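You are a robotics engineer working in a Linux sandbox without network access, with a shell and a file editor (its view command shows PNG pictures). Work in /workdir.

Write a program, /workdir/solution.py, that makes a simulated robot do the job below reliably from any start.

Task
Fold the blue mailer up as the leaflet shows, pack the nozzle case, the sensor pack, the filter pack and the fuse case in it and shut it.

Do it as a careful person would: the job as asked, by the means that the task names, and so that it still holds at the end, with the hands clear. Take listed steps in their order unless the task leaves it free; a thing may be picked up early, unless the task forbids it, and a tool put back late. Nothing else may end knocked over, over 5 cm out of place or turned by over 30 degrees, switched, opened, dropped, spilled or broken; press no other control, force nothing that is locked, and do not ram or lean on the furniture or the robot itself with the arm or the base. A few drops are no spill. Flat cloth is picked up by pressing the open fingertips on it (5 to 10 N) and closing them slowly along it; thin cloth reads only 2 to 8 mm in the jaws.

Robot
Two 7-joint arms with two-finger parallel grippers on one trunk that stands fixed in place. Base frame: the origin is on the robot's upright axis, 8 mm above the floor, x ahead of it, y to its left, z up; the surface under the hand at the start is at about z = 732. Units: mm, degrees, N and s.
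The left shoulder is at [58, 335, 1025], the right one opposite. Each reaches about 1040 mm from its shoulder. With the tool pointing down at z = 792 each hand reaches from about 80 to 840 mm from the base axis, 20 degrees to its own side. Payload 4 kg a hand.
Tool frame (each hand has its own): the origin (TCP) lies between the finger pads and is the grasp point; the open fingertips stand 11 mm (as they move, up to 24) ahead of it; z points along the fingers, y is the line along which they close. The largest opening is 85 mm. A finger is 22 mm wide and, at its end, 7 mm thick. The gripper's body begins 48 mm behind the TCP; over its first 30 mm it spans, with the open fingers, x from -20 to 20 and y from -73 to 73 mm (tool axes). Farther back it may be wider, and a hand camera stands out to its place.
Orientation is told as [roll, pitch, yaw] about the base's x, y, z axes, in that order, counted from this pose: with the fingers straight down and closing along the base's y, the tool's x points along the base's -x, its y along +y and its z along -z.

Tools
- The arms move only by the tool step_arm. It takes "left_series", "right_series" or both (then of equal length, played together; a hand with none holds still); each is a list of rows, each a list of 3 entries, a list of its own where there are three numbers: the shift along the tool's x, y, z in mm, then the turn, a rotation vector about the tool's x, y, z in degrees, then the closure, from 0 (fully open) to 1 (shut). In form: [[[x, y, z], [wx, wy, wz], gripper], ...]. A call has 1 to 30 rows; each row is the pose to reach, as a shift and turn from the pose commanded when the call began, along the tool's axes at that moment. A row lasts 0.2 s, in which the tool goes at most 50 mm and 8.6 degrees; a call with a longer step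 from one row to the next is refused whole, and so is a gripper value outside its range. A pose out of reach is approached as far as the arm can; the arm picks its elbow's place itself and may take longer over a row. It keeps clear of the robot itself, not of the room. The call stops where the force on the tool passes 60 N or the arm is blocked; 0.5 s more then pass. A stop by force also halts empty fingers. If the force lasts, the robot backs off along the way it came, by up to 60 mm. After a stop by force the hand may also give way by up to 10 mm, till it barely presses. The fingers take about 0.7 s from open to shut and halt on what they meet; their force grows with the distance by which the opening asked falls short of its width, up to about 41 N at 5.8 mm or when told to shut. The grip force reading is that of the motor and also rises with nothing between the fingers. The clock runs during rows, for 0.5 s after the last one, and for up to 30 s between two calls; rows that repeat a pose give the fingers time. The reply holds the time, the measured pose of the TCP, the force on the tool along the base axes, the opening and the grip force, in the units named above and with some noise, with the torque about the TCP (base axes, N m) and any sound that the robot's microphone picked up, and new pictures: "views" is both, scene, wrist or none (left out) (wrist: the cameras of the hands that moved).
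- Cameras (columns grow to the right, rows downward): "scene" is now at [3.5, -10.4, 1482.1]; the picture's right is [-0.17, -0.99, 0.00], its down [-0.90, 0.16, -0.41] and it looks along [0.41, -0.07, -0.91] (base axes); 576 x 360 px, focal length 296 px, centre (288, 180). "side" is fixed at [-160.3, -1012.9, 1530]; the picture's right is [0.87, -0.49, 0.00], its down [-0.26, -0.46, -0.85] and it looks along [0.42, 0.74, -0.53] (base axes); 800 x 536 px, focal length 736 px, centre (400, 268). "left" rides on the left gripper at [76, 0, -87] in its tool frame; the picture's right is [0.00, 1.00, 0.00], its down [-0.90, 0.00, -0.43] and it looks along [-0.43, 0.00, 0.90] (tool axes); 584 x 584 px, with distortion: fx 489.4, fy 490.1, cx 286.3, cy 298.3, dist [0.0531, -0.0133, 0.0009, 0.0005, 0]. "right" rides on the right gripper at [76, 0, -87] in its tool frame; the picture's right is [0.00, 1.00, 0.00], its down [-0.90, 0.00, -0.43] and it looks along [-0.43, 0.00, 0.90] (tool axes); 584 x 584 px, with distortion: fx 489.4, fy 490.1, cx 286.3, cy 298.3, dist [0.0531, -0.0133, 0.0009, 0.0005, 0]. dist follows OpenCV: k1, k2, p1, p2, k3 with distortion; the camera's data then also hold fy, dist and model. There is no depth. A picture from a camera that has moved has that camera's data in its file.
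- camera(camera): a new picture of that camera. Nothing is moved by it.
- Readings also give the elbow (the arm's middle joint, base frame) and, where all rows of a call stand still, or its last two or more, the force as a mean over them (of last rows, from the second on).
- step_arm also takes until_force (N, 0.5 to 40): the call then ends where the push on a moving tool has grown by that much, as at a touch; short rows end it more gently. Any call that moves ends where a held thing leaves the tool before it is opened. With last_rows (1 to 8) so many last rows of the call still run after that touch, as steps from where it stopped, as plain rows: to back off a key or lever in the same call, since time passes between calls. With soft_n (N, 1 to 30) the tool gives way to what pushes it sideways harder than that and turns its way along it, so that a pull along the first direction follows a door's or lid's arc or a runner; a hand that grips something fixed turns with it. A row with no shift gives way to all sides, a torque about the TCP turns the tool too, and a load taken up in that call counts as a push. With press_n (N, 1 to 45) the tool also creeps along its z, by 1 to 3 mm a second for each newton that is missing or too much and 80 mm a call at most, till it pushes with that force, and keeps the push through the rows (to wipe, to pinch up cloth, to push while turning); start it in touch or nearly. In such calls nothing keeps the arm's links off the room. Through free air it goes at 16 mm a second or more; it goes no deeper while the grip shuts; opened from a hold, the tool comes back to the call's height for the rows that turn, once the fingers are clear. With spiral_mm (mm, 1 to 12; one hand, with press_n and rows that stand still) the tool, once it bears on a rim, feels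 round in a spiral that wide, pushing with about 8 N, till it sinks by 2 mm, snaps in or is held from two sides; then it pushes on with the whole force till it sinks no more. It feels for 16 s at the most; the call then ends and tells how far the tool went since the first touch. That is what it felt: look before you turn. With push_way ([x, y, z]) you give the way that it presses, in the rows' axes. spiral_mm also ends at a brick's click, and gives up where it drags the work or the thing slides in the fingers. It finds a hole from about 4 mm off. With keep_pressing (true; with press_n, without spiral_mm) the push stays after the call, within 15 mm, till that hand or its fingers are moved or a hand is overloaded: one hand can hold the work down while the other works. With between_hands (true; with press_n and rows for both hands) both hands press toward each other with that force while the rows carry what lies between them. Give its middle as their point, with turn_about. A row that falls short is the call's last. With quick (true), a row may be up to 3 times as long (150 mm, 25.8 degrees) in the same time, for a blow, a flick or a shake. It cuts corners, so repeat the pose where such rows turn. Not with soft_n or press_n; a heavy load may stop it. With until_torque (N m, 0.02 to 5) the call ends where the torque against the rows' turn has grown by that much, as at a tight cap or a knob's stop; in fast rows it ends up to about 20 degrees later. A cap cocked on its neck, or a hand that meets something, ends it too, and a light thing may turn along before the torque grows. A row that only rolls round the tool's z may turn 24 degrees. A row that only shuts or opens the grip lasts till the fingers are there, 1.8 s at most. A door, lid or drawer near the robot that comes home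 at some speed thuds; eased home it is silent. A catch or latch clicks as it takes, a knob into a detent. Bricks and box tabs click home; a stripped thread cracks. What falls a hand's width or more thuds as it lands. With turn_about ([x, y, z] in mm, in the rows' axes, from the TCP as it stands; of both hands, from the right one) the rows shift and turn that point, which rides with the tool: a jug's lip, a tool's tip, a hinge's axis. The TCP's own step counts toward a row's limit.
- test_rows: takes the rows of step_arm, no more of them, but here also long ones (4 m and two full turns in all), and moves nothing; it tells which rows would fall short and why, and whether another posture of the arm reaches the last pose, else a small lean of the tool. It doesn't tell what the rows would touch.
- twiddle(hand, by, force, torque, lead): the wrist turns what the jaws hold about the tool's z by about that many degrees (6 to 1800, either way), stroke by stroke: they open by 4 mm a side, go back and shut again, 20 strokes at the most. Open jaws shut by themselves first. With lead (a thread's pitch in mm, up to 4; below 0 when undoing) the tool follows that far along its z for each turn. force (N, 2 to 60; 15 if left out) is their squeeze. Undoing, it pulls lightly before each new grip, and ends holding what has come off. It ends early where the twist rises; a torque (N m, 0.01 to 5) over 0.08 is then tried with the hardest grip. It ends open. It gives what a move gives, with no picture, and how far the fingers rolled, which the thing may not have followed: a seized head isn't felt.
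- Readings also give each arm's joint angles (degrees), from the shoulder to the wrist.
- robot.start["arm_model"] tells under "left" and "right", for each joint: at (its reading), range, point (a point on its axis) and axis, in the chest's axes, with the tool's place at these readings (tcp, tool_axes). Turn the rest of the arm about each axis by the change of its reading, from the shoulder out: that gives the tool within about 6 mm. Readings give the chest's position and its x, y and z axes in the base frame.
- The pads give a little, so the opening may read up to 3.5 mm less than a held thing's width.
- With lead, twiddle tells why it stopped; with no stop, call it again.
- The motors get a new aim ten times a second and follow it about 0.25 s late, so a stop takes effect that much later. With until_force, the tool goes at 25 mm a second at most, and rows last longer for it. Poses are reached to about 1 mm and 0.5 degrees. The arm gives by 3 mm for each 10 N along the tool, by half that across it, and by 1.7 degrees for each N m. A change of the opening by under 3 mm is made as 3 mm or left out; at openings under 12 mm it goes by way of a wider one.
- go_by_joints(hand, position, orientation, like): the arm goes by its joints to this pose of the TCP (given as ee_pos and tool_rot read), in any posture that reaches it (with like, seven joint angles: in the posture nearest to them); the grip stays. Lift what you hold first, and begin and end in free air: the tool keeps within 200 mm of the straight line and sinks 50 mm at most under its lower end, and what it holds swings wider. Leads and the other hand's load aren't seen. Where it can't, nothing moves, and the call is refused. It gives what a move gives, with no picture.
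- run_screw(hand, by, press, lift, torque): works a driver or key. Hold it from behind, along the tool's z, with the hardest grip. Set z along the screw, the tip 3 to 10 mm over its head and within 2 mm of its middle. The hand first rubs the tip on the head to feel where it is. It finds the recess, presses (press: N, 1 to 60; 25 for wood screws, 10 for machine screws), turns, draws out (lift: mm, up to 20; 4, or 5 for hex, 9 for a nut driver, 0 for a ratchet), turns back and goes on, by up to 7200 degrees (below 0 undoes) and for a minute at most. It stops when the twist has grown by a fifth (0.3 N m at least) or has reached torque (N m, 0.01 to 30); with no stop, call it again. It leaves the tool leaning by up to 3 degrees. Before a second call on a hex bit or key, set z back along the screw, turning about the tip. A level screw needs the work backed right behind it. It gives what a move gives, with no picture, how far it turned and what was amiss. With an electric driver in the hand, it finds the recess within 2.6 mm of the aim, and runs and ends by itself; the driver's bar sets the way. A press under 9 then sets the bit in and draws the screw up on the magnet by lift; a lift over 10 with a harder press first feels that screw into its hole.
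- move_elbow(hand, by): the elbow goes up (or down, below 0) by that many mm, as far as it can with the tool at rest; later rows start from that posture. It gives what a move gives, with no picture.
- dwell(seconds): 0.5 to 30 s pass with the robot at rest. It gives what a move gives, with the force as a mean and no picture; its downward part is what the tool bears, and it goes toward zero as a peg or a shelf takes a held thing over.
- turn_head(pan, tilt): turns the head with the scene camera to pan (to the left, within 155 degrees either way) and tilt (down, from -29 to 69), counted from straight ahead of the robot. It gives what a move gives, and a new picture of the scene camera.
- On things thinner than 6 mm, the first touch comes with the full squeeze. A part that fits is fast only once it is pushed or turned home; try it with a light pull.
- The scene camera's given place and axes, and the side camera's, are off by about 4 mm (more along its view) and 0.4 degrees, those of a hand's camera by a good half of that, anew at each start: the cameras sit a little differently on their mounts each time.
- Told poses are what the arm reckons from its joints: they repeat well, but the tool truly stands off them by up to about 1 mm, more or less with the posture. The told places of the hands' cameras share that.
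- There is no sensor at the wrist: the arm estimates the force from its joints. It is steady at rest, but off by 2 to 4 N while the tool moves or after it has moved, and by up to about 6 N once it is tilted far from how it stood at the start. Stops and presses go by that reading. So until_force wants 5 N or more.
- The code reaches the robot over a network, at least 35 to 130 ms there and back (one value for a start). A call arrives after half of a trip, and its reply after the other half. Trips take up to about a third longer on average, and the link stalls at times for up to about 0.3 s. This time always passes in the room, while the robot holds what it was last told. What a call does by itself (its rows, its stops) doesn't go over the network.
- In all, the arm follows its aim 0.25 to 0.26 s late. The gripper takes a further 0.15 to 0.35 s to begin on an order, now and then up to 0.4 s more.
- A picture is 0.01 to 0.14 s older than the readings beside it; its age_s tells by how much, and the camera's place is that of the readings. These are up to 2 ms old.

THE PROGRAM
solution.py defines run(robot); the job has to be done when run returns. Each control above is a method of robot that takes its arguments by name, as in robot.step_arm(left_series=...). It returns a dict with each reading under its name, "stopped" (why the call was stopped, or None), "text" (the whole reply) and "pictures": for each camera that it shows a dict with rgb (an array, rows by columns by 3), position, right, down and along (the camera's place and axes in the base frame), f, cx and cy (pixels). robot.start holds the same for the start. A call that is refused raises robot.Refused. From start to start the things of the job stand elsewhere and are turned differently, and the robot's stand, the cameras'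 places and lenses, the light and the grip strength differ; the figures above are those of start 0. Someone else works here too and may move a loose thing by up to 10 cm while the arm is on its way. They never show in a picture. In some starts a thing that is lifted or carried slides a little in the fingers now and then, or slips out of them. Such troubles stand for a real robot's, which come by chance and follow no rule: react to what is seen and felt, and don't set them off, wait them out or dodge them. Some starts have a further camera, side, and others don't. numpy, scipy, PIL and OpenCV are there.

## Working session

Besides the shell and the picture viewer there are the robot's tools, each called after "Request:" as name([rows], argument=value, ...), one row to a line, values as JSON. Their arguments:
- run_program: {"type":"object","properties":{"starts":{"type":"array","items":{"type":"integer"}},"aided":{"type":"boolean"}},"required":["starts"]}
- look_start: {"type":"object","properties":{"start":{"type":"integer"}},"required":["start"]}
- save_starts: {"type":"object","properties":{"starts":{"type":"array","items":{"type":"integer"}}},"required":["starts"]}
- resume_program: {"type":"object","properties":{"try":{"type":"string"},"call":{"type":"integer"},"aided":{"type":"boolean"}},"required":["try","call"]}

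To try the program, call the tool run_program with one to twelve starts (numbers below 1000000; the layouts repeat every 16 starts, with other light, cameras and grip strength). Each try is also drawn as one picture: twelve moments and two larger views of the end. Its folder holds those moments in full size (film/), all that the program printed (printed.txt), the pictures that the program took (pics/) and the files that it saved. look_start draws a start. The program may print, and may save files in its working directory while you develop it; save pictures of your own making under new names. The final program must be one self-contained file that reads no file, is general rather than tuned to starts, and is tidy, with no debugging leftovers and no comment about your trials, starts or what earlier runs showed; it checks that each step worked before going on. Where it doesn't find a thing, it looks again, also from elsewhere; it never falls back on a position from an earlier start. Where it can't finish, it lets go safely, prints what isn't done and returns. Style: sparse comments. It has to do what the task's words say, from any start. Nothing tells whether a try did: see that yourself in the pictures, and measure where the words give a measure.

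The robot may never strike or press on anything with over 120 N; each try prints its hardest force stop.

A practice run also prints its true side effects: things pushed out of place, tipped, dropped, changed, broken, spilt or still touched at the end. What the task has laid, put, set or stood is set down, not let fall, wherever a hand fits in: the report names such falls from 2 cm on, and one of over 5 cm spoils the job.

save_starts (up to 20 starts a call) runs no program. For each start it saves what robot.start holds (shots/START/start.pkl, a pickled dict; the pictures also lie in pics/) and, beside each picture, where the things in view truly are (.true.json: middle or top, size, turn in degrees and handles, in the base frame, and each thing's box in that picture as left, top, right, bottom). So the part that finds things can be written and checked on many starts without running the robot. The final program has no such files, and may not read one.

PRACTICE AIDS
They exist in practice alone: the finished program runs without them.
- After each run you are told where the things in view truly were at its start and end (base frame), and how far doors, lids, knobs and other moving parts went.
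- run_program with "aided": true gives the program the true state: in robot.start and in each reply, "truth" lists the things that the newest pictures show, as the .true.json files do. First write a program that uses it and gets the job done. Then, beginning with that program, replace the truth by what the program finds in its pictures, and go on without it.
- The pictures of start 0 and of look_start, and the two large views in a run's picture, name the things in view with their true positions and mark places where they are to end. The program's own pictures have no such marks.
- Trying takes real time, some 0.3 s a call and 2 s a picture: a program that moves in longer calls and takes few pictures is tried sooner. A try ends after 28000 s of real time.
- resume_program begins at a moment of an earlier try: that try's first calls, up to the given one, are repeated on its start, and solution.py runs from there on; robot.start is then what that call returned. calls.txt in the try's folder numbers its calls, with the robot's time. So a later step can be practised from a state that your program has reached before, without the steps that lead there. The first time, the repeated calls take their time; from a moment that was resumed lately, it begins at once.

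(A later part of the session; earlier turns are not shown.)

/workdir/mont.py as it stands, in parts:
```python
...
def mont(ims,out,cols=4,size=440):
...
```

```bash
cd /workdir && cat p6_lid.py
```

```text
LID = Crease([0, 56.5, 58.5], Z, -Y)
LID_DEPTH = 109.3


def lid_grip(x, lid, height, w=0, lean=0):
    """Jaws astride the lid, this far up from its crease, with the camera on the outer side."""
    return Pose(LID.point + x * X + height * LID.along(lid), turn(X, lid) @ grip_axes(180 * (x < 0), lean), w)


def flap_grip(lid, flap, w, height=124):
    """Jaws astride the bent flap. The wrist leans outwards, which keeps the elbow away from the head."""
    return lid_grip(42, lid, height, w, 26).turned(LID.point + LID_DEPTH * LID.along(lid), X, flap)


def wing_push(side, lid, angle, lean=15):
    give = np.interp(angle, [0, 40, 110, 150], [0, 5, 5, 0]) * LID.along(lid + 90)
    crease = Crease(LID.point + 87 * side * X + 64 * LID.along(lid) + give, X * side, LID.along(lid + 90))
    R = turn(X, -12) @ grip_axes(90, side * np.interp(angle, [0, 90], [25, lean]),
                                 -np.interp(angle, [0, 90, 150], [0, 5, 12]))
    return Pose(crease.point + np.interp(angle, [0, 60], [33, 36]) * crease.along(angle)
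                + np.interp(angle, [0, 45, 90], [12.5, 10, 7]) * crease.behind(angle), R, 0)


def lid_push(lid, inset, lean, w):
    """Jaws astride the flap's crease, the far fingertip on the lid this far from it."""
    R = turn(X, lean) @ grip_axes(0)
    return Pose(LID.face(lid, LID_DEPTH - inset) - w / 2 * LID.behind(lean), R, w)


class Lid(Sides):
    """Bends the wings and the flap and shuts the lid."""

    def lid_slope(self):
        return self.state['lid'] + self.state['back'] - 90

    def push_wing(self, hand, fold, lean):
        side = SIDE[hand]
        push = partial(wing_push, side, self.lid_slope(), lean=lean)
        self.move(hand, [push(-25).moved(vec(90 * side, 10, 100)), push(-25).moved(50 * side * X), push(-25)])
        self.move(hand, [push(a) for a in range(-20, fold + 1, 15)], 80)
        self.wait(3)
        self.move(hand, [push(a) for a in range(fold - 10, 44, -15)] + [push(45).moved(vec(70 * side, 0, 100))])
        self.state[hand + ' wing'] = 88

    def bend_wing(self, hand):
        side, other, lid = SIDE[hand], OTHER[hand], self.lid_slope()
        grip, to_lid = lid_grip(-22 * side, -12, 98), LID.along(lid) - LID.along(-12)
        astride, half, grip = grip.moved(160 * to_lid).opened(55), grip.moved(115 * to_lid), grip.moved(70 * to_lid)
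        above = Pose(astride.tip + 85 * LID.along(-12), turn(X, 12) @ grip.R, 55)
        self.move(hand, [wing_push(side, lid, -25).moved(vec(90 * side, 10, 100))])
        self.approach(other, above)
        self.move(other, [astride, half.opened(30), grip.opened(10), grip, grip, grip])
        if not self.holds(other):
            raise Setback('the fingers have missed the lid')
        self.look({'lid': range(-36, -7, 4), 'flap': (0, 10)})
        self.push_wing(hand, 160, 15)
        self.move(other, [grip.opened(20)] * 3 + [half.opened(55), above])

    def wing_is_bent(self, hand):
        self.inspect(*({side + ' wing': range(0, 111, 5)} for side in (hand, OTHER[hand])))
        return self.state[hand + ' wing'] > 88

    def hold_box(self, hand):
        side = SIDE[hand]
        R = grip_axes(90 - 90 * side, 25 * side)
        self.hold(hand, Pose(vec(99.5 * side, -5, 60) + 4 * R[:, 0], R, 60), 35)

    def release_box(self, hand):
        free = self.frame.get(self.measured(hand))
        self.move(hand, [free.raised(3), free.raised(70)], 100)

    def bend_flap(self):
        astride = flap_grip(-12, 0, 40).moved(150 * (LID.along(self.lid_slope()) - LID.along(-12)))
        self.hold_box('left')
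        self.move('right', [astride.moved(vec(30, 0, 60)), astride] + [flap_grip(-27, 8, w) for w in (15, 0, 0, 0, 0)])
        self.move('right', [flap_grip(-26 - flap / 8, flap, 0) for flap in range(12, 97, 6)])
        self.wait(2)
        self.move('right', [flap_grip(-36, 80, 10), flap_grip(-32, 60, 20), flap_grip(-27, 45, 40),
                            flap_grip(-27, 45, 40, 190)])
        self.state['flap'] = 50
        self.release_box('left')

    def flap_is_bent(self):
        self.inspect({'flap': range(0, 91, 6), 'lid': range(-40, 1, 5)})
        return self.state['flap'] > 38

    def tuck_flap(self):
        """One finger pushes the lid over while the other bends the flap, so that it passes inside the front wall."""
        first = min(self.lid_slope(), 50)
        start = lid_push(first, 10, -12, 70).moved(12 * LID.behind(first))
        swing = [start.moved(65 * LID.along(-12)), start]
        swing += [lid_push(lid, 10, -12, 70) for lid in np.linspace(first, 50, 10)]
        self.move('right', swing[:2])
        free = vec(*self.last['right_wrist_force'])
        for begin, end in ((2, 10), (10, 11), (11, 12)):
            self.move('right', swing[begin:end], 80)
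            if np.linalg.norm(self.last['right_wrist_force'] - free) > 8:
                self.move('right', swing[:end][::-1], 80)
                raise Setback('a wing has caught on a side wall')
        self.move('right', [lid_push(50, 10, -12, w) for w in (64, 58, 52, 47, 42, 42, 42)])
        way = [(51, 22, 4, 42), (53, 37, 12, 42), (57, 45, 17, 42), (62, 46, 19, 42), (67, 45, 20, 42),
               (74, 40, 18, 42), (79, 36, 12, 50), (83, 34, 5, 60), (86, 32, 0, 64)]
        self.move('right', [lid_push(*stop) for stop in way], 40)
        self.wait(2)
        self.move('right', [self.at('right').raised(50)], 100)
        self.state.update(lid=82, flap=96)
        self.look({'lid': range(-30, 91, 6), 'flap': (45, 60, 100)})

    def shut(self):
        for hand in HANDS:
            if self.state['lid'] < 20 and not self.wing_is_bent(hand):
                self.hold_box(OTHER[hand])
                self.push_wing(hand, 115, 45)
                self.release_box(OTHER[hand])
                self.inspect()
        self.hold_box('left')
        if self.state['lid'] < 68:
            self.tuck_flap()
        if self.state['lid'] < 68:
            raise Setback('the flap has missed the inside of the front wall')
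        top = Pose([0, -35, 58], grip_axes(0), 0)
        self.move('right', [top.raised(55)] * 4)
        self.move('right', [top.raised(5)], 40)
        self.press({'right': top}, 12)
        self.wait(4)
        gap = self.frame.local(self.measured('right').tip)[2] - top.tip[2]
        self.move('right', [top.raised(100)])
        self.state.update(lid=min(91.5 - 0.6 * gap, 90), flap=90)
        self.release_box('left')

    def is_shut(self):
        self.inspect({'lid': range(-30, 91, 4), 'flap': (45, 60, 90)})
        return self.state['lid'] + self.state['back'] > 176
```

```bash
cd /workdir && cat p9_run.py p4_job.py; ls runs/114_start167/pics | tail -50; cat runs/114_start167/printed.txt
```

```text
class Job(Packing):
    def steps(self):
        """Each step: what it is for, its moves, and the check that tells whether they worked."""
        def each(text, act, check, things):
            return [(text.format(thing), partial(act, thing), partial(check, thing)) for thing in things]

        return [('find the mailer and the packs', self.survey, lambda: self.goal is not None),
                ('raise the front wall', self.raise_front, self.front_is_up),
                ('raise the back wall', self.raise_back, self.back_is_up),
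                *each('turn the {} ears in', self.fold_ears, self.ears_are_in, HANDS),
                *each('lock the {} side', self.fold_side, self.side_is_locked, HANDS),
                *each('bend the {} wing', self.bend_wing, self.wing_is_bent, HANDS),
                ('bend the flap', self.bend_flap, self.flap_is_bent),
                *each('pack the {}', self.pack, self.is_packed, PACKS),
                ('shut the lid', self.shut, self.is_shut)]

    def guarded(self, action):
        try:
            return action()
        except (Setback, self.robot.Refused, ValueError, cv2.error) as trouble:
            print('Setback:', trouble)
            self.withdraw()
            return False

    def attempt(self, act, check):
        def arranged_act():
            if self.goal:
                self.arrange()
            act()

        for _ in range(8):
            self.guarded(arranged_act)
            if self.guarded(check):
                return True
        return False


def run(robot):
    job = Job(robot)
    steps = job.steps()
    for i, (_, act, check) in enumerate(steps):
        if not job.attempt(act, check):
            job.withdraw()
            print('Not done:', ', '.join(what for what, _, _ in steps[i:]))
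            return
    print('The mailer is folded, packed and shut.')


HOME_POSTURE = [-35, 20, -25, 100, 10, 62, 0]
ROUGH_TABLE_HEIGHT = 735.
NEAR_REACH, FAR_REACH = 272, 700
# Heights of the fingertips: on a pack, carrying it over other packs, over the walls, and clear of the lid.
GRIP_HEIGHT, LOW_LANE, HIGH_LANE, CRUISE = 6, 30, 78, 230
BESIDE, CLEAR_OF_LID = 200, 4
OVERLOOK = Pose([0, -20, 110], grip_axes(-90), 85)
BLANK_MIDDLE = 55
# Where a hand looks for packs: how far ahead and aside, the bearing of its camera and its lean.
LOOKOUTS = ((540, 240, -90, -22), (400, 250, 90, 0), (560, 280, 90, 0), (540, 240, 90, -22), (460, 460, 90, 0))


class Bench(Arms):
    """The arms at work on the mailer: what is known of it, and moves in its frame."""

    def __init__(self, robot):
        super().__init__(robot)
        self.state = {**dict.fromkeys(PANELS, 0.), 'x': 0., 'y': 0., 'z': ROUGH_TABLE_HEIGHT, 'yaw': 0.}
        self.casts, self.views, self.packs, self.folds = {}, {}, {}, {}
        self.locked, self.packed = set(), set()
        self.backdrop = np.False_
        self.top = self.taken = self.goal = self.facing = self.front_hand = None

    @property
    def frame(self):
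        return mailer_frame(self.state)

    def believe(self, place):
        self.state.update(x=place.origin[0], y=place.origin[1], yaw=place.yaw)

    def at(self, hand):
        return self.frame.get(self.aim[hand])

    def move(self, hand, poses, speed=200):
        self.go({hand: [self.frame.put(pose) for pose in poses]}, speed)

    def obstacles(self, but=None):
        raised = [corners for corners in panel_corners(self.state) if corners[:, 2].max() > self.state['z'] + 8]
        return raised + [pack.corners() for name, pack in self.packs.items() if name != but]

    def travel(self, hand, pose):
        """Goes straight to a pose, or over the top of the mailer where that is in the way."""
        now, obstacles = self.aim[hand], self.obstacles()
        if all(clearance(now.towards(pose, t, hand), obstacles) > 2 for t in np.linspace(0.05, 1, 20)):
            self.go({hand: [pose]})
        else:
            self.go({hand: [end.raised(self.state['z'] + CRUISE - end.tip[2]) for end in (now, pose)] + [pose]})

    def view(self, camera):
        picture = self.robot.camera(camera=camera)['pictures'][camera]
        cast = self.casts.setdefault(camera, colour_cast(camera, picture['rgb']))
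        hands = {hand: self.measured(hand) for hand in HANDS}
        self.views[camera] = View(camera, picture, cast, hands, np.False_ if camera in HANDS else self.backdrop)
        return self.views[camera]

    def look(self, *searches):
        """Finds the mailer anew. Each search names creases that may have changed, with angles to try."""
        views = [self.view(camera) for camera in ('scene', *HANDS)]
        found = [fitted(views, self.state, searches)]
        # The erected box looks much the same from behind.
        yaws = self.state['yaw'] + (np.arange(-75, 76, 5) if len(self.locked) == 2 else np.arange(-180, 180, 5))
        reshaped = [{**self.state, name: angle}
                    for choices in searches for name, angles in choices.items() for angle in angles[::4]]
        for limit, guesses in ((0.02, [self.state]), (0.1, reshaped)):
            if min(misfit(views[0], state) for state in found) > limit:
                found += [fitted(views, best_place(views[0], guess, yaws), searches) for guess in guesses]
        self.state = max(found, key=lambda state: support(views, state) + 200 * (state is found[0]))

    def look_again(self):
        before = self.frame
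        self.look()
        if np.abs(rectangle(self.frame, 200, 110) - rectangle(before, 200, 110)).max() > 8:
            raise Setback('the mailer has moved')

    def approach(self, hand, pose):
        """Comes to a pose above the work and makes sure that the mailer still lies there."""
        self.move(hand, [pose])
        if misfit(self.view('scene'), self.state) > 0.04:
            self.look_again()

    def packs_in(self, view, wanted=()):
        def possible(point):
            in_reach = min(stretch(hand, point) for hand in HANDS) < FAR_REACH + 150
            return ROOM.read(self.top & ~self.taken, point) and in_reach and not view.on_hand(point + 16 * Z)

        return find_packs(view, self.state, possible, wanted)

    def inspect(self, *searches):
        """Looks the mailer and the table over with both hands out of the way."""
        self.stand_by()
        self.look(*searches)
        scene = self.views['scene']
        if misfit(scene, self.state) > 0.15:
            raise Setback('the mailer does not look as expected')
        for name, pack in self.packs_in(scene).items():
            known = self.packs.setdefault(name, pack)
            gone = sampled(scene.table, scene.project(known.at(0, 0, 16), self.state)[None, None])[0, 0]
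            if gone and np.linalg.norm(pack.origin - known.origin) < 130:
                self.packs[name] = pack

    def go_home(self, hand):
        self.last = self.robot.go_by_joints(hand=hand, position=[400, -470 * SIDE[hand], 990], orientation=[0, 0, 180],
                                            like=HOME_POSTURE)
        self.aim[hand] = self.measured(hand, self.aim[hand].w)

    def station(self, hand):
        """Above the mailer on the hand's own side, with its camera looking at it."""
        side = SIDE[hand]
        middle = vec(np.clip(self.state['x'] - 10, 370, 560), np.clip(self.frame.at(0, BLANK_MIDDLE, 0)[1], -130, 130),
                     self.state['z'])
        return Pose(middle + vec(0, -160 * side, CRUISE), grip_axes(-80 * side, 0, -8 * side), 85)

    def stand_by(self):
        """Takes the hands to their stations, and rights an arm whose wrist or elbow has swung over."""
        self.go({hand: [self.station(hand)] for hand in HANDS})
        for hand in HANDS:
            if np.abs(np.subtract(self.last[hand + '_joint angles'], HOME_POSTURE)[:6]).max() > 70:
                self.go({hand: [self.aim[hand].moved(vec(0, -250 * SIDE[hand], 20))]})
                self.go_home(hand)
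                self.go({hand: [self.station(hand)]})
            self.settle(hand)

    def holds(self, hand):
        return self.last[hand + '_grip_width'] > self.aim[hand].w + 1.4

    def lower_pack(self, hand):
        aim = self.aim[hand]
        rows = [self.row(hand, aim.raised(z)) for z in np.linspace(0, self.state['z'] + GRIP_HEIGHT - aim.tip[2], 10)]
        self.last = self.robot.step_arm(**{hand + '_series': rows}, until_force=8)
        self.aim[hand], self.carrier = self.measured(hand, aim.w), None

    def withdraw(self):
        """Lets go of whatever the hands hold or press, and draws them up."""
        if self.carrier:
            self.lower_pack(self.carrier)
        for hand in sorted(HANDS, key=lambda hand: -self.aim[hand].tip[2]):
            width = min(self.measured(hand).w + 16, 85) if self.holds(hand) else self.aim[hand].w
            for _ in range(3):
                free = self.measured(hand).opened(width)
                rise = np.clip(self.state['z'] + CRUISE - free.tip[2], 0, 110)
                with suppress(Setback, self.robot.Refused):
                    self.go({hand: [free] * 4 + [free.moved((Z - free.R[:, 2]) * rise / 2)]}, 80)
                    break

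    def feel(self, hand, pose):
        """Lets the fingertips down on the surface at pose, and tells how high they then stand."""
        self.move(hand, [pose.raised(6)])
        for depth in (4, 7, 10):
            self.move(hand, [pose.raised(-depth)], 25)
            height = self.frame.local(self.measured(hand, pose.w).tip)[2]
            if height > pose.tip[2] - depth + 1.8:
                return height
        raise Setback('the fingers feel no surface')

    def press(self, poses, force):
        """Presses the fingertips of one or both hands down; the poses are those of the first touch."""
        self.go({hand: [self.frame.put(pose.raised(5))] for hand, pose in poses.items()})
        free = {hand: self.load(hand) for hand in poses}
        depth = dict.fromkeys(poses, 0.4 * force)
        for _ in range(4):
            self.go({hand: [self.frame.put(pose.raised(-depth[hand]))] for hand, pose in poses.items()}, 30)
            missing = {hand: force + free[hand] - self.load(hand) for hand in poses}
            if max(missing.values()) < 4:
                return
            depth = {hand: depth[hand] + min(6, 0.4 * missing[hand]) for hand in poses}
        raise Setback('the fingers find nothing to press on')

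    def hold(self, hand, pose, force=38):
        self.approach(hand, pose.raised(80))
        self.press({hand: pose}, force)
        self.look_again()


class Handling(Bench):
    """Finds, grips and carries the packs."""

    def sight(self, camera, name):
        seen = self.packs_in(self.view(camera), [name])
        self.packs.update(seen)
        return name in seen

    def hand_for(self, name):
        return 'left' if self.packs[name].origin[1] > 0 else 'right'

    def search(self, name, first='left'):
        """Looks for a pack round the mailer, in it and over both ends of the table."""
        self.stand_by()
        self.look()
        for hand in (first, OTHER[first]):
            side, station = SIDE[hand], self.station(hand)
            outward = [Pose([x, -y * side, self.state['z'] + 270], grip_axes(bearing * side, lean), 85)
                       for x, y, bearing, lean in LOOKOUTS]
            inside = [self.frame.put(OVERLOOK)] if len(self.locked) == 2 else []
            for pose in [station] + inside + outward:
                self.travel(hand, pose)
                if self.sight(hand, name):
                    return self.travel(hand, station)
            self.travel(hand, station)
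        if not self.sight('scene', name):
            raise Setback(f'the {name} is nowhere to be seen')

    def relocate(self, name, hand, near):
        self.travel(hand, near.raised(self.state['z'] + CRUISE - near.tip[2]).opened(85))
        if not self.sight(hand, name):
            self.search(name, hand)

    def grasp(self, name):
        """Open jaws round a pack, if they fit then as it is to be packed, and its width between them."""
        pack, hand, obstacles = self.packs[name], self.hand_for(name), self.obstacles(but=name)
        side, leaflet = SIDE[hand], np.minimum(ROOM.distances(self.taken), 50)
        away = pack.origin[:2] - SHOULDER * (1, -side)
        reach = np.linalg.norm(away)
        lean = np.interp(reach, [NEAR_REACH - 135, NEAR_REACH, FAR_REACH, FAR_REACH + 135], [-27, 0, 0, 30])
        # The wrist cannot turn its camera through the bearing of its own shoulder.
        shoulder = np.degrees(np.arctan2(away[1] * side, -away[0])) % 360
        for lengthwise, gap in itertools.product((SPOTS[name][1], not SPOTS[name][1]), (16, 7)):
            turns = wrapped(-side * pack.yaw + 90 * lengthwise + 45, 180) - 45 + vec(0, -180, 180)
            width = pack.size[1 - lengthwise]
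            poses = [Pose(pack.at(0, 0, GRIP_HEIGHT - CARD / 2), grip_axes(-side * b), min(width + gap, 85))
                     for b in turns if max(shoulder - 340, -205) < b < min(shoulder - 25, 140)]
            for pose in sorted(poses, key=lambda pose: -ROOM.read(leaflet, pose.tip + 80 * pose.R[:, 0])):
                pose = pose.turned(pose.tip, vec(away[1], -away[0], 0) / reach, lean)
                if min(clearance(pose.raised(z), obstacles) for z in (0, 50, 100)) > 2.5:
                    return pose, width
        return None

    def pull_clear(self, name):
        """Draws a hemmed-in pack away from its neighbours with a fingertip, but not towards the table's edge."""
        pack, hand, obstacles = self.packs[name], self.hand_for(name), self.obstacles(but=name)
        away = (pack.origin - edge_points(obstacles)) * (1, 1, 0)
        away = (away / (np.linalg.norm(away, axis=1, keepdims=True) + 5) ** 5).sum(0)
        to_edge = ROOM.distances(~self.top)
        to_edge = np.minimum(to_edge, min(ROOM.read(to_edge, pack.origin) + 8, 60))
        away = max((40 * turn(Z, angle) @ away / np.linalg.norm(away) for angle in range(0, 360, 10)),
                   key=lambda way: way @ away / np.linalg.norm(away) + 5 * ROOM.read(to_edge, pack.origin + way))
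        bearings = (90, 0, -90) if abs(pack.origin[1]) > 200 else (180, 90, 0, -90)
        touches = [Pose(pack.at(0, 0, pack.size[2]) + away / 8, grip_axes(b * SIDE[hand]), 0) for b in bearings]
        touch = max(touches, key=lambda pose: min(clearance(pose.raised(z), obstacles) for z in (0, 80)))
        self.relocate(name, hand, touch)
        if np.linalg.norm(self.packs[name].origin - pack.origin) > 6 or not clearance(touch, obstacles):
            return
        self.go({hand: [touch.raised(80), touch.raised(8)]}, 80)
        self.press({hand: self.frame.get(touch)}, 10)
        self.go({hand: [self.aim[hand].moved(away)]}, 30)
        self.go({hand: [self.aim[hand].raised(90)]})
        self.packs[name] = Pack(pack.origin + 0.8 * away, pack.yaw, pack.size)
        self.go({hand: [self.aim[hand].opened(85)] * 4})
        self.look()
        self.sight(hand, name)

    def pick(self, name):
< truncated lines 302-336 >
...]], pack.yaw, pack.size)
            if not self.holds(hand):
                self.carrier = None
        if not self.carrier:
            raise Setback(f'the {name} has slipped out of the fingers')

    def lane(self, hand, x):
        """Leads a held pack from beside the box to above it, passing in front of the wing."""
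        beside = BESIDE * SIDE[hand]
        return [self.frame.put(Pose([along, OVERLOOK.tip[1], height], OVERLOOK.R, self.aim[hand].w))
                for along, height in ((beside, LOW_LANE), (beside, HIGH_LANE), (x, HIGH_LANE))]

    def way_out(self, hand):
        """Leads a held pack to just above the open table, over the mailer's walls if need be."""
        now, (x, y, _) = self.aim[hand], self.at(hand).tip
        low = now.raised(self.state['z'] + LOW_LANE - now.tip[2])
        if not self.state['front'] or abs(now.tip[1] - self.state['y']) > BESIDE - 5:
            return [low]
        if self.locked and abs(y) < 57:
            above = Pose(self.frame.at(x, min(y, CLEAR_OF_LID), HIGH_LANE), now.R, now.w)
            return [max(low, now, key=lambda pose: pose.tip[2]), above] + self.lane(hand, x)[::-1]
        beside = low.moved(Y * (self.state['y'] - BESIDE * SIDE[hand] - now.tip[1]))
        return [low.raised(HIGH_LANE - LOW_LANE), beside.raised(HIGH_LANE - LOW_LANE), beside]


class Setup(Handling):
    """Finds everything, makes room and brings the mailer to where both hands can fold it."""

    def survey(self):
        self.backdrop = np.False_
        for hand in HANDS:
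            self.go_home(hand)
        for pan, tilt in ((0, 58), (25, 58), (-25, 58), (0, 45)):
            self.robot.turn_head(pan=pan, tilt=tilt)
            view = self.view('scene')
            rough = best_place(view, self.state, range(0, 360, 6))
            self.state = refined([view], rough, {'x': 20, 'y': 20, 'z': 12, 'yaw': 6})
            if misfit(view, self.state) < 0.06:
                break
        else:
            raise Setback('the flat mailer is not in sight')
        mailer = ndimage.binary_dilation(filled(view.card.shape, view.outlines(self.state)), iterations=5)
        self.backdrop = ndimage.binary_dilation(view.card & ~mailer, iterations=3)
        self.calibrate(view)
        self.top, self.taken = table_map(view, self.state)
        self.packs = self.packs_in(view)
        self.inspect()
        for name in PACKS:
            if name not in self.packs:
                self.search(name)
        self.plan_places()

    def calibrate(self, scene):
        """Learns how the cameras sit from views of the blank, and the table's height by touch."""
        views, middle = [scene], np.clip(self.frame.at(0, BLANK_MIDDLE, 0), (400, -110, 0), (530, 110, 2000))
        for bearing, offset in ((-170, (-110, 120, 230)), (0, (60, 120, 230)), (90, (0, 140, 270))):
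            self.go({hand: [Pose(middle + offset * vec(1, -side, 1), grip_axes(-bearing * side), 85)]
                     for hand, side in SIDE.items()})
            self.wait(0.5)
            views += [self.view(hand) for hand in HANDS]
        mounts = {(view.camera, i): (4 if i < 3 else 0.4) * (0.55 if view.camera in HANDS else 1)
                  for view in views for i in range(6)}
        loose, unfixed = {**mounts, 'x': 20, 'y': 20, 'yaw': 5}, dict.fromkeys(mounts, 0.)
        state = refined(views, {**self.state, **unfixed}, {**loose, 'z': 12})
        if max(misfit(view, state) for view in views) > 0.04:
            raise Setback('the views of the blank disagree')
        self.state, heights = state, []
        for hand, pose in self.drag_poses(0).items():
            self.approach(hand, pose.raised(40))
            heights.append(self.feel(hand, pose) - CARD)
            self.approach(hand, pose.raised(40))
        self.state = refined(views, {**state, **unfixed, 'z': state['z'] + max(heights)}, loose)

    def plan_places(self):
        """Where the mailer is to lie: sideways on for its long walls, then with its lid to the back."""
        x, y = ROOM.grid[..., 0], ROOM.grid[..., 1]
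        edge = x[self.top & (np.abs(y) < 10)].min()
        leaflet = x[self.taken & (np.abs(y) < 330) & (x > edge + 250)].min(initial=2000)
        yaw = 0 if abs(wrapped(self.state['yaw'])) < 90 else 180
        self.goal = Frame([max(min(460, leaflet - 255), edge + 125), -BLANK_MIDDLE * cosd(yaw), self.state['z']], yaw)
        self.facing = Frame([max(min(445, leaflet - 240), edge + 90), 0, self.state['z']], -90)
        self.front_hand = 'left' if yaw else 'right'

    def at_goal(self, place):
        shift = self.goal.origin - place.origin
        return -14 < shift[0] < 32 and abs(shift[1]) < 35 and abs(wrapped(self.goal.yaw - place.yaw)) < 8

    def stroke(self, place, lost=0):
        """The blank's places along the next drag, away from the leaflet first; lost is the fingers' slip."""
        now, goal = (Frame(frame.at(0, BLANK_MIDDLE, 0), frame.yaw) for frame in (place, self.goal))
        if goal.origin[0] < now.origin[0] - 20:
            goal = Frame([goal.origin[0], *now.origin[1:]], now.yaw)
        elif abs(wrapped(goal.yaw - now.yaw)) > 50:
            goal = now.towards(goal, 0.5)
        length = np.linalg.norm(rectangle(goal, 130, 130) - rectangle(now, 130, 130), axis=1).mean()
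        middles = [now.towards(goal, t) for t in np.linspace(0, 1 + lost / length + lost / 100, 9)]
        return [Frame(middle.at(0, -BLANK_MIDDLE, 0), middle.yaw) for middle in middles]

    def drag_poses(self, angle):
        middle = Frame(self.frame.at(0, BLANK_MIDDLE, 0), angle)
        return {hand: self.frame.get(middle.put(Pose([0, -92 * side, CARD], grip_axes(-70 * side), 85)))
                for hand, side in SIDE.items()}

    def drag_blank(self):
        places = self.stroke(self.frame, 10)
        poses = self.drag_poses((places[0].yaw - places[-1].yaw) / 2)
        self.go({hand: [self.frame.put(pose.raised(40))] for hand, pose in poses.items()})
        self.approach('left', poses['left'].raised(40))
        self.press(poses, 15)
        self.go({hand: [place.put(self.at(hand)) for place in places[1:]] for hand in HANDS}, 30)
        self.go({hand: [self.aim[hand].raised(40)] for hand in HANDS}, 100)
        self.believe(self.stroke(self.frame)[-1])

    def lead_mailer(self):
        """Takes the mailer by its front wall and slides it to its place."""
        hand, start = self.front_hand, self.frame
        grip = Pose([0, -56.5, 28], grip_axes(90 - 90 * SIDE[hand]), 0)
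        self.approach(hand, grip.opened(34).raised(70))
        self.move(hand, [grip.opened(w) for w in (34, 24, 18, 14, 10, 6, 0, 0, 0)], 100)
        if not self.holds(hand):
            raise Setback('the fingers have missed the front wall')
        self.go({hand: [start.towards(self.goal, t).put(grip.raised(0.5)) for t in np.linspace(0.1, 1, 10)]}, 80)
        self.believe(self.goal)
        self.move(hand, [grip.opened(34)] * 4 + [grip.opened(34).raised(80)], 100)

    def work_area(self):
        """The part of the table that the mailer and the hands folding it have yet to sweep over."""
        places = [self.frame]
        while not self.at_goal(places[-1]):
            places += self.stroke(places[-1])
        places += [places[-1].towards(self.facing, t) for t in np.linspace(0, 1, 9)]
        flat = {**dict.fromkeys(PANELS, 0.), 'z': 0}
        return ROOM.cover([corners for place in places for corners in panel_corners(
            {**flat, 'x': place.origin[0], 'y': place.origin[1], 'yaw': place.yaw})])

    def set_aside(self, name, grip):
        """Sets the held pack down on the nearest free spot that is easy to reach."""
        hand, others = self.carrier, [self.packs[other].corners() for other in self.packs.keys() - {name}]
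        margins = [ROOM.distances(self.work_area()) - 85, ROOM.distances(ROOM.cover(others)) - 75,
                   3 * (ROOM.distances(~self.top) - 60), ROOM.distances(self.taken) - 130,
                   170 - np.abs(stretch(hand, ROOM.grid) - 470), 230 - np.abs(ROOM.grid[..., 1] + 300 * SIDE[hand])]
        cost = np.linalg.norm(ROOM.grid - grip.tip[:2], axis=2) - 30 * np.minimum(margins, 0).sum(0)
        spot, bearing = ROOM.grid.reshape(-1, 2)[cost.argmin()], grip.angles(hand)[2]
        R = turn(Z, np.clip(bearing, -105, 105) - bearing) @ grip.R
        down = Pose([*spot, self.state['z'] + GRIP_HEIGHT + 1], R, grip.w)
        self.carry(name, self.way_out(hand) + [down.raised(LOW_LANE - GRIP_HEIGHT), down], 100)
        self.carrier, free = None, down.opened(min(down.w + 18, 85))
        self.go({hand: [free] * 4 + [free.raised(25), down.raised(110).opened(85)]})
        self.sight(hand, name)

    def make_room(self):
        """Sets aside one pack that is in the way; false if there is none."""
        room = ROOM.distances(self.work_area())
        for name in sorted(self.packs.keys() - self.packed, key=lambda name: -abs(self.packs[name].origin[1])):
            if min(ROOM.read(room, corner) for corner in self.packs[name].corners()) < 32:
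                hand, grip = self.pick(name)
                self.set_aside(name, grip)
                self.travel(hand, self.station(hand))
                return True
        return False

    def arrange(self):
        """Brings the mailer to its place with room round it, unless its lid already overhangs the front wall."""
        for _ in range(15):
            if len(self.locked) == 2 and (self.at_goal(self.frame) or self.state['lid'] > -5):
                return
            if not self.make_room():
                if self.at_goal(self.frame):
                    return
                if self.state['front'] > 62:
                    self.lead_mailer()
                else:
                    self.drag_blank()
            self.inspect()
        raise Setback('the mailer does not come to its place')


class Walls(Setup):
    """Raises the long walls. The card springs back, so each crease is folded well past its angle."""

    def pry(self, hand, crease, length, squeeze, top):
        """Bears on the edge of a flat panel and lifts it by friction, till a finger fits under it."""
        def edge(inset, z):
            reach = np.sqrt(length ** 2 - z ** 2) - inset
            return crease.finger(crease.point * (1, 1, 0) + reach * crease.out + Z * z * (1 - inset / length), 90)

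        self.move(hand, [edge(-7, 0).raised(70)])
        floor = self.feel(hand, edge(-7, 0))
        rises = [z for z in (-1.5, -1.5, -1, 0, 1, 2, 3.5, 6, 9, 14, 20, 27, 35, 45, 60, 80) if z < top] + [top] * 7
        way = [edge(0, -1.5), edge(squeeze / 2, -1.5)] + [edge(squeeze, z) for z in rises]
        self.move(hand, [pose.raised(floor) for pose in way], 100)
        self.move(hand, [edge(0, top * 0.7), edge(-10, 0).raised(top / 2), edge(-10, 3)], 150)

    def next_fold(self, name, first, wanted):
        """How far to fold a crease, from how far it sprang back the last time."""
        if name in self.folds and self.state[name] > wanted - 30:
            self.folds[name] = min(self.folds[name] + (wanted - self.state[name]) / 0.65, 170)
        else:
            self.folds[name] = first
        return self.folds[name]

    def raise_front(self):
        hand, rest = self.front_hand, self.state['front']
        x = -35 * SIDE[hand]
        crease, fold = Crease([x, -56.5, 1.3], -Y), self.next_fold('front', 149, 85)

        def push(angle):
            slope = np.interp(angle, [15, 45, 70, 120], [90, 65, 62, 72])
            if angle > 62:
                return crease.finger(crease.face(angle, 45), slope)
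            edge = crease.face(angle, np.interp(angle, [15, 45], [54, 57]))
            return crease.finger(edge - 13.5 * crease.along(slope), slope)

        self.hold(OTHER[hand], Pose([x, 25, 7.5], grip_axes(90, 0, 25), 85))
        if rest < 15:
            self.pry(hand, crease, 57, 10, 35)
        else:
            self.move(hand, [push(15).moved(vec(0, -12, 70))])
        self.move(hand, [push(15).moved(-9 * Y)] + [push(a) for a in (15, 15, 17, *np.arange(20, fold, 5), fold)], 80)
        self.wait(5)
        self.move(hand, [push(a) for a in np.arange(fold - 10, 64, -15)] + [push(65).moved(vec(0, -30, 70))], 150)
        self.move(OTHER[hand], [self.at(OTHER[hand]).raised(90)])

    def front_is_up(self):
        self.inspect({'front': range(0, 110, 4)})
        return self.state['front'] > 78

    def raise_back(self):
        """The lid meets the holding hand on the way, which sets it back out of the way of later steps."""
        hand, rest = OTHER[self.front_hand], self.state['back']
        crease, fold = Crease([0, 56.5, 1.3], Y), self.next_fold('back', 158, 83)

        def wedge(angle):
            slope = np.interp(angle, [6, 20, 45], [80, 50, 45])
            return crease.finger(crease.face(angle, np.interp(angle, [6, 40, 75], [215, 213, 208]))
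                                 - np.interp(angle, [6, 20], [14, 20]) * crease.along(slope), slope)

        def push(angle):
            return crease.finger(crease.face(angle, 52), 45)

        self.hold(OTHER[hand], Pose([0, -9, 7], grip_axes(-90, 0, -22), 85))
        if rest < 40:
            if rest < 8:
                self.pry(hand, crease, 217, 6, 105)
            else:
                self.move(hand, [wedge(6).moved(vec(0, 20, 150)), wedge(6).moved(20 * Y)])
            self.move(hand, [wedge(a) for a in range(6, 79, 4)], 150)
        else:
            self.move(hand, [push(40).moved(vec(0, 200, 130)), push(40).moved(vec(0, 90, 10)), push(40)])
        self.move(hand, [push(78)], 100)
        self.move(hand, [push(a) for a in (*np.arange(80, fold, 5), fold)], 80)
        self.wait(5)
        self.move(hand, [push(a) for a in np.arange(fold - 20, 64, -15)]
                  + [push(65).moved(vec(0, 70, 30)), push(65).moved(vec(0, 170, 130))], 150)
        self.move(OTHER[hand], [self.at(OTHER[hand]).raised(100)])

    def back_is_up(self):
        self.inspect({'back': range(0, 100, 6), 'lid': range(-42, 13, 6)}, *({ear: range(-54, 1, 6)} for ear in EARS))
        if self.state['back'] > 75:
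            self.goal = self.facing
        return self.goal.yaw == self.facing.yaw
437_right.json
437_right.png
444_scene.json
444_scene.png
445_left.json
445_left.png
446_right.json
446_right.png
448_scene.json
448_scene.png
452_scene.json
452_scene.png
453_left.json
453_left.png
454_right.json
454_right.png
461_scene.json
461_scene.png
462_left.json
462_left.png
463_right.json
463_right.png
465_scene.json
465_scene.png
469_scene.json
469_scene.png
470_left.json
470_left.png
471_right.json
471_right.png
478_scene.json
478_scene.png
479_left.json
479_left.png
480_right.json
480_right.png
482_scene.json
482_scene.png
486_scene.json
486_scene.png
487_left.json
487_left.png
488_right.json
488_right.png
495_scene.json
495_scene.png
496_left.json
496_left.png
497_right.json
497_right.png
Not done: bend the flap, pack the nozzle case, pack the sensor pack, pack the filter pack, pack the fuse case, shut the lid
```

```bash
cd /workdir && sed -n 255,325p runs/114_start167/calls.txt | cut -c1-200; cat mont.py; cat b.sh
```

```text
255 403.4 s step_arm
256 405.7 s step_arm
257 405.8 s camera
258 408.0 s step_arm
259 409.1 s step_arm
260 409.2 s camera
261 409.3 s camera
262 409.4 s camera
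263 411.1 s step_arm
264 412.3 s step_arm
265 413.2 s step_arm
266 418.2 s step_arm
267 419.7 s step_arm
268 421.9 s step_arm
269 423.2 s step_arm
270 424.8 s step_arm
271 427.0 s step_arm
272 430.1 s step_arm
273 432.5 s step_arm
274 433.7 s step_arm
275 435.4 s step_arm
276 438.0 s dwell
277 440.6 s step_arm
278 442.6 s step_arm
279 445.4 s step_arm
280 446.9 s step_arm
281 448.0 s step_arm
282 448.8 s step_arm
283 451.3 s dwell
284 452.6 s step_arm
285 455.3 s step_arm
286 463.4 s step_arm
287 465.0 s step_arm
288 465.0 s camera
289 465.1 s camera
290 465.2 s camera
291 468.6 s step_arm
292 470.4 s step_arm
293 470.5 s camera
294 473.7 s step_arm
295 473.7 s camera
296 473.8 s camera
297 473.9 s camera
298 476.1 s step_arm
299 479.3 s step_arm
300 482.8 s dwell
301 486.6 s step_arm
302 488.5 s step_arm
303 491.3 s step_arm
304 491.3 s camera
305 491.4 s camera
306 491.6 s camera
307 494.8 s step_arm
308 497.1 s step_arm
309 497.1 s camera
310 500.7 s step_arm
311 500.8 s camera
312 500.9 s camera
313 500.9 s camera
314 503.4 s step_arm
315 506.5 s step_arm
316 510.1 s dwell
317 513.0 s step_arm
318 515.0 s step_arm
319 517.8 s step_arm
320 517.8 s camera
321 517.9 s camera
322 518.0 s camera
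323 519.7 s step_arm
324 519.7 s camera
325 519.8 s camera
import sys,cv2,numpy as np
def mont(ims,out,cols=4,size=440):
    ims=[cv2.imread(i) if isinstance(i,str) else i for i in ims]
    T=[]
    for im in ims:
        s=size/max(im.shape[:2]); im=cv2.resize(im,None,fx=s,fy=s,interpolation=cv2.INTER_AREA if s<1 else cv2.INTER_CUBIC)
        T.append(im)
    H=max(t.shape[0] for t in T)
    T=[cv2.copyMakeBorder(t,0,H-t.shape[0],0,size-t.shape[1],cv2.BORDER_CONSTANT) for t in T]
    while len(T)%cols: T.append(T[0]*0)
    cv2.imwrite(out,np.vstack([np.hstack(T[i:i+cols]) for i in range(0,len(T),cols)]))
if __name__=='__main__':
    mont(sys.argv[4:],sys.argv[1],int(sys.argv[2]),int(sys.argv[3]))
#!/bin/bash
# usage: b.sh [stop] [resume checkpoint]
cd /workdir; echo "{\"stop\": ${1:-99}, \"resume\": \"$2\", \"shift\": ${3:-0}}" > cfg.json
cat p[1-9]*.py dev.py > solution.py; python3 -m py_compile solution.py
```

```bash
cd /workdir && ls runs/114_start167/pics | grep png | awk -F_ '$1>=250 && $1<=372' | tr '\n' ' '
```

```text
250_scene.png 253_scene.png 254_left.png 255_right.png 283_scene.png 284_left.png 285_right.png 288_scene.png 291_scene.png 292_left.png 293_right.png 321_scene.png 322_left.png 323_right.png 326_scene.png 328_scene.png 329_left.png 330_right.png 337_scene.png 338_left.png 339_right.png 342_scene.png 344_scene.png 345_left.png 346_right.png 353_scene.png 354_left.png 355_right.png 357_scene.png 358_scene.png 359_left.png 360_right.png 364_scene.png 365_left.png 366_right.png 
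```

```bash
cd /workdir/runs/114_start167/pics && python3 ../../../mont.py /workdir/v/a1.png 3 580 283_scene.png 284_left.png 285_right.png 321_scene.png 322_left.png 323_right.png; python3 ../../../mont.py /workdir/v/a2.png 3 580 328_scene.png 329_left.png 330_right.png 337_scene.png 338_left.png 339_right.png
```

```text
(no output)
```

View /workdir/v/a1.png

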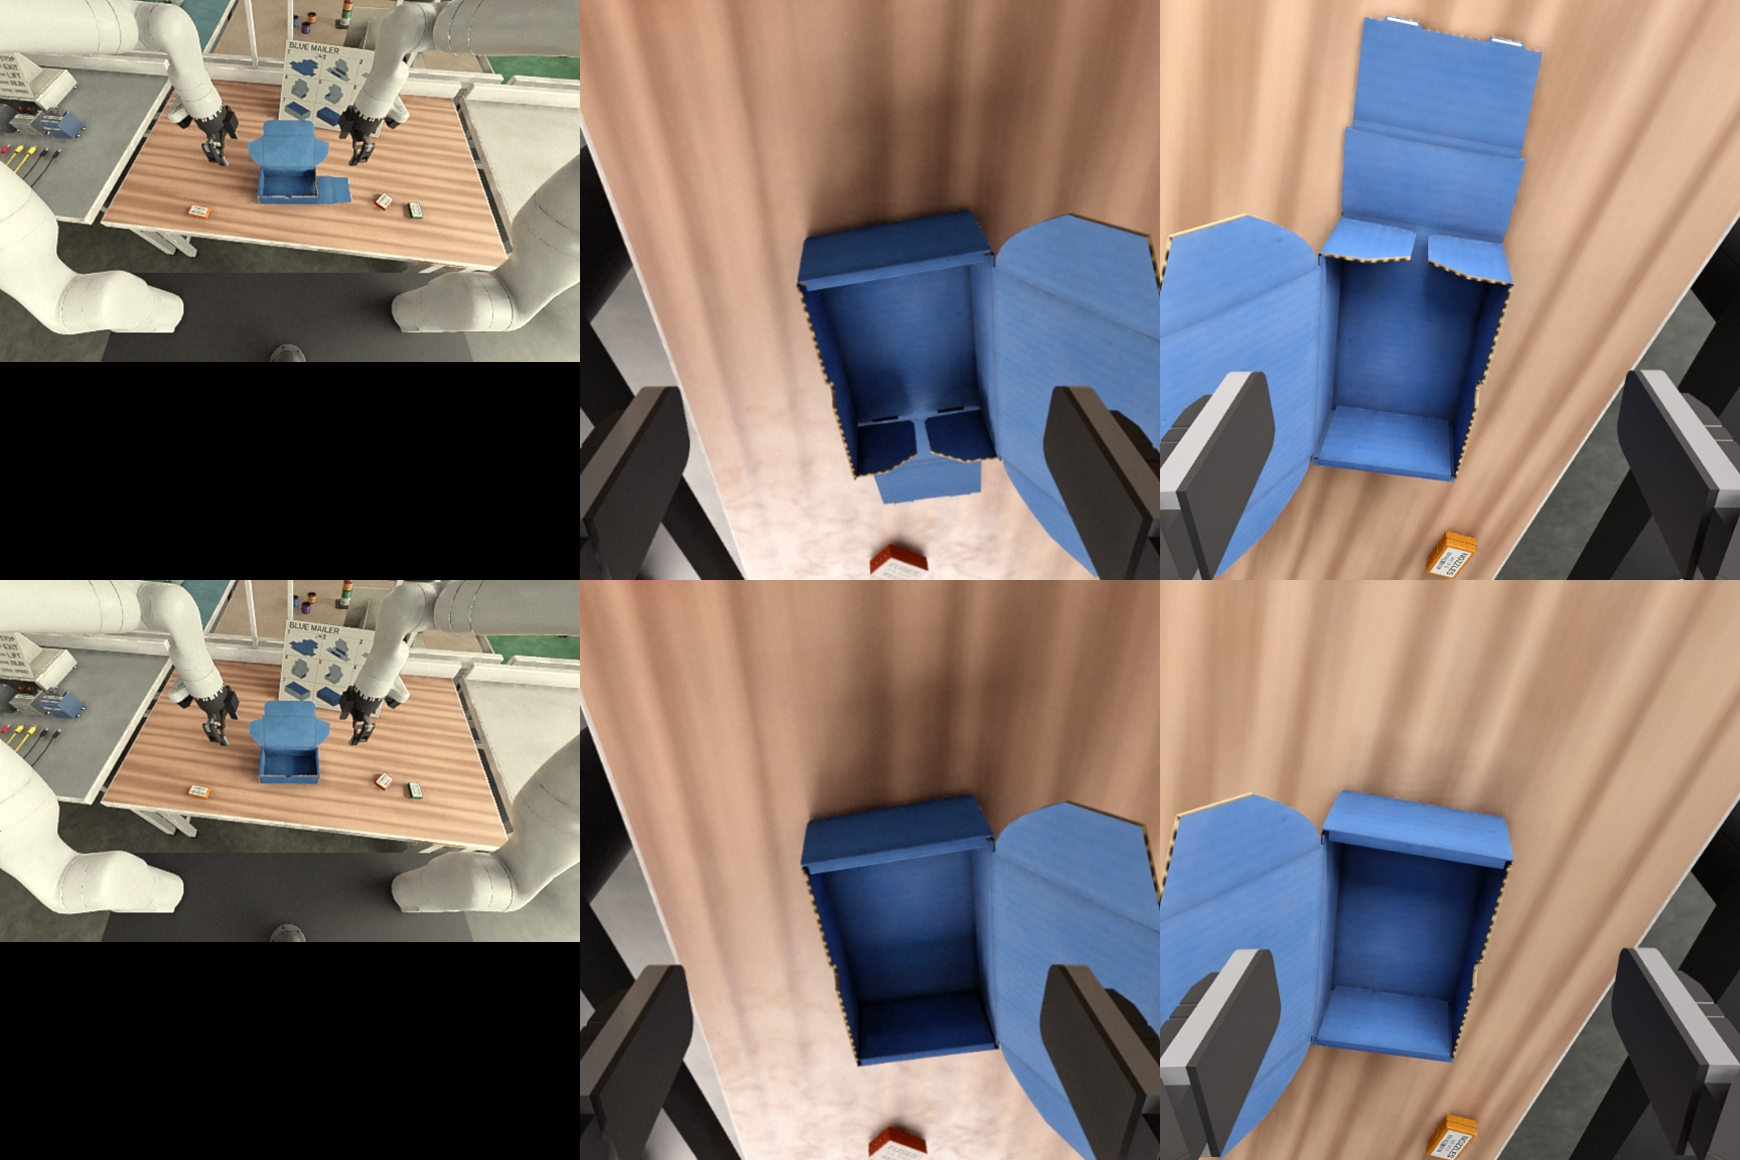

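View /workdir/v/a2.png

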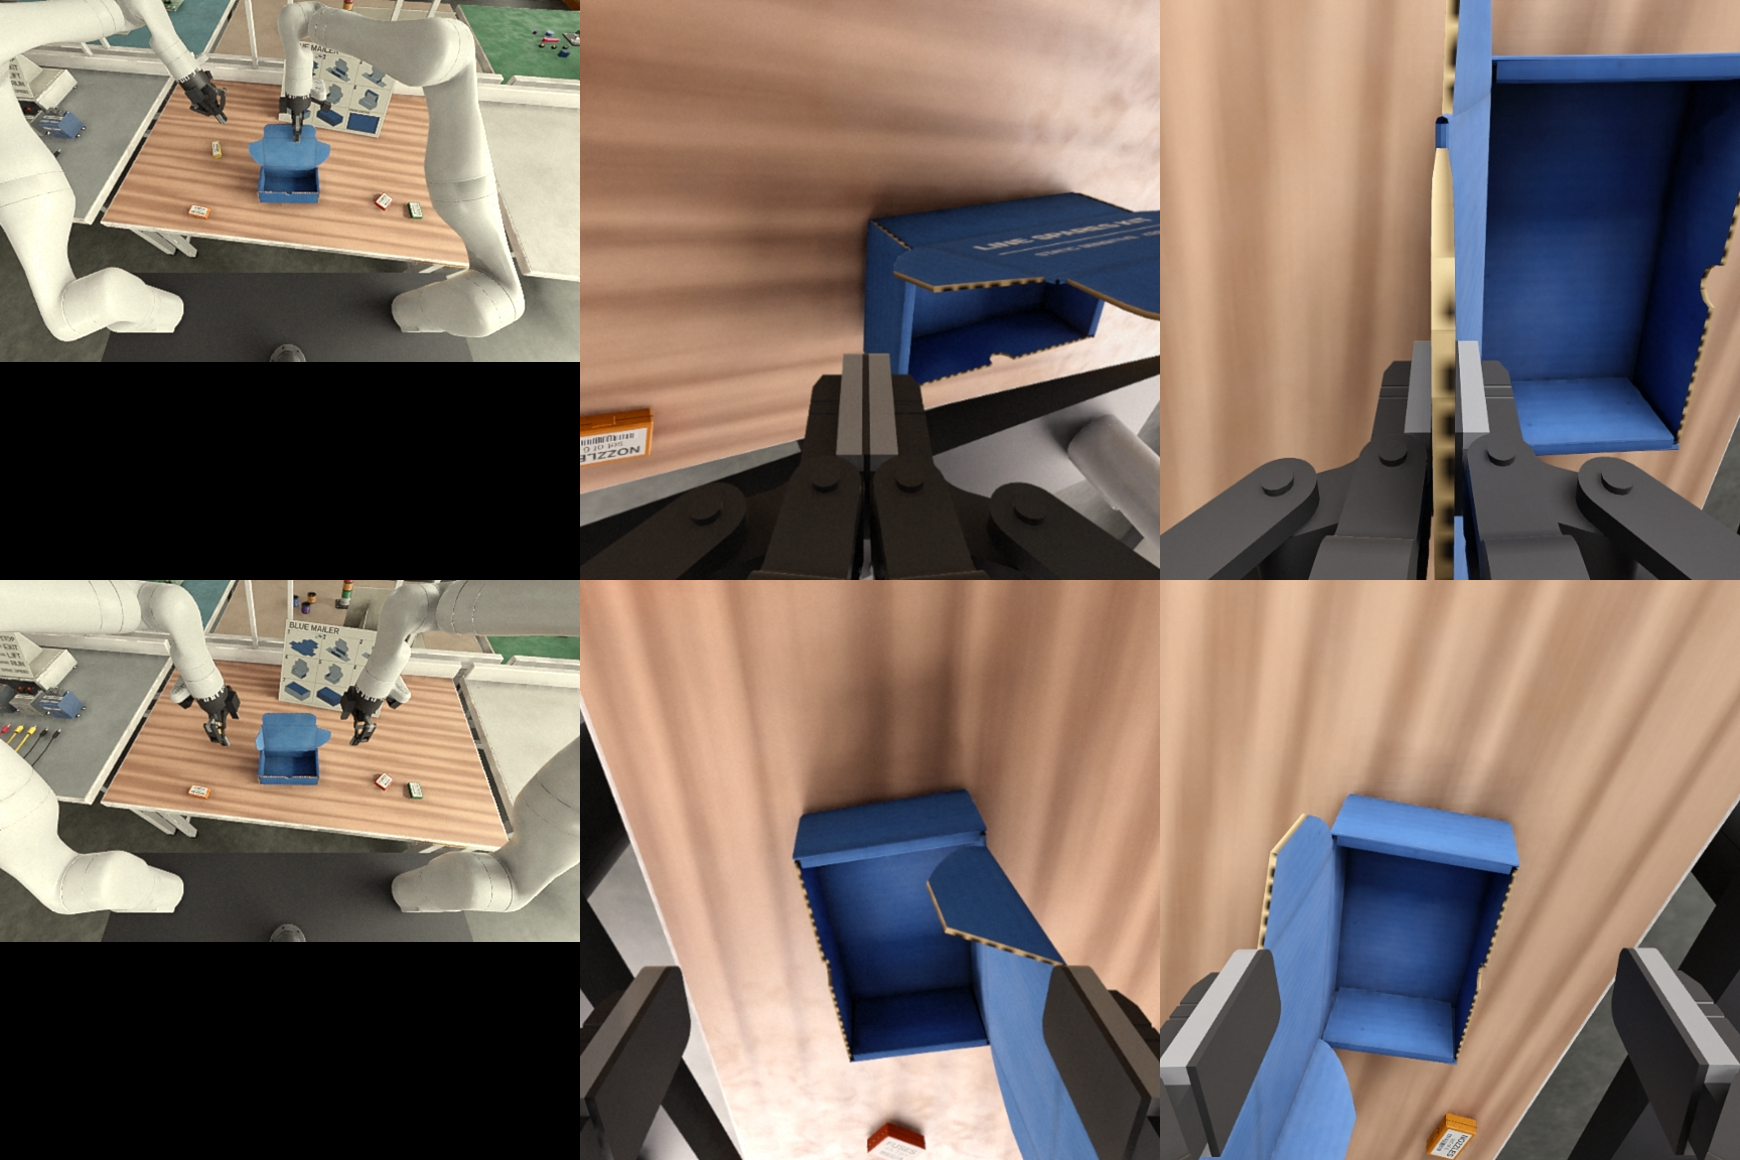

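```bash
cd /workdir && cat > t.py <<'E'
import cv2,glob,sys
from mont import mont
d='runs/114_start167/pics/'
fs=[f for f in sorted(glob.glob(d+'*_scene.png')) if int(f.split('/')[-1].split('_')[0])>=337]
ims=[]
for f in fs[:20]:
    im=cv2.imread(f)[70:230,200:380].copy(); im=cv2.resize(im,None,fx=2,fy=2,interpolation=cv2.INTER_CUBIC)
    cv2.putText(im,f.split('/')[-1][:3],(5,20),0,0.7,(0,0,255),2); ims.append(im)
mont(ims,'v/a1.png',5,360)
E
python3 t.py; sed -n 325,380p runs/114_start167/calls.txt | tr '\n' ';'
```

```text
325 519.8 s camera;326 519.9 s camera;327 520.0 s camera;328 521.5 s step_arm;329 522.9 s step_arm;330 523.6 s step_arm;331 523.7 s camera;332 523.8 s camera;333 523.9 s camera;334 527.9 s step_arm;335 531.6 s step_arm;336 534.1 s dwell;337 537.4 s step_arm;338 539.0 s step_arm;339 541.3 s step_arm;340 541.3 s camera;341 541.4 s camera;342 541.5 s camera;343 544.1 s step_arm;344 544.2 s camera;345 544.3 s camera;346 544.4 s camera;347 544.5 s camera;348 546.3 s step_arm;349 547.6 s step_arm;350 548.4 s step_arm;351 548.4 s camera;352 548.5 s camera;353 548.6 s camera;354 553.2 s step_arm;355 556.8 s step_arm;356 559.3 s dwell;357 562.6 s step_arm;358 564.2 s step_arm;359 565.9 s step_arm;360 565.9 s camera;361 566.0 s camera;362 566.1 s camera;363 568.4 s step_arm;364 568.4 s camera;365 569.6 s step_arm;366 571.0 s step_arm;367 571.7 s step_arm;368 571.8 s camera;369 571.9 s camera;370 572.0 s camera;371 575.7 s step_arm;372 579.3 s step_arm;373 581.9 s dwell;374 584.6 s step_arm;375 586.1 s step_arm;376 588.4 s step_arm;377 588.5 s camera;378 588.6 s camera;379 588.7 s camera;380 590.3 s step_arm;
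```

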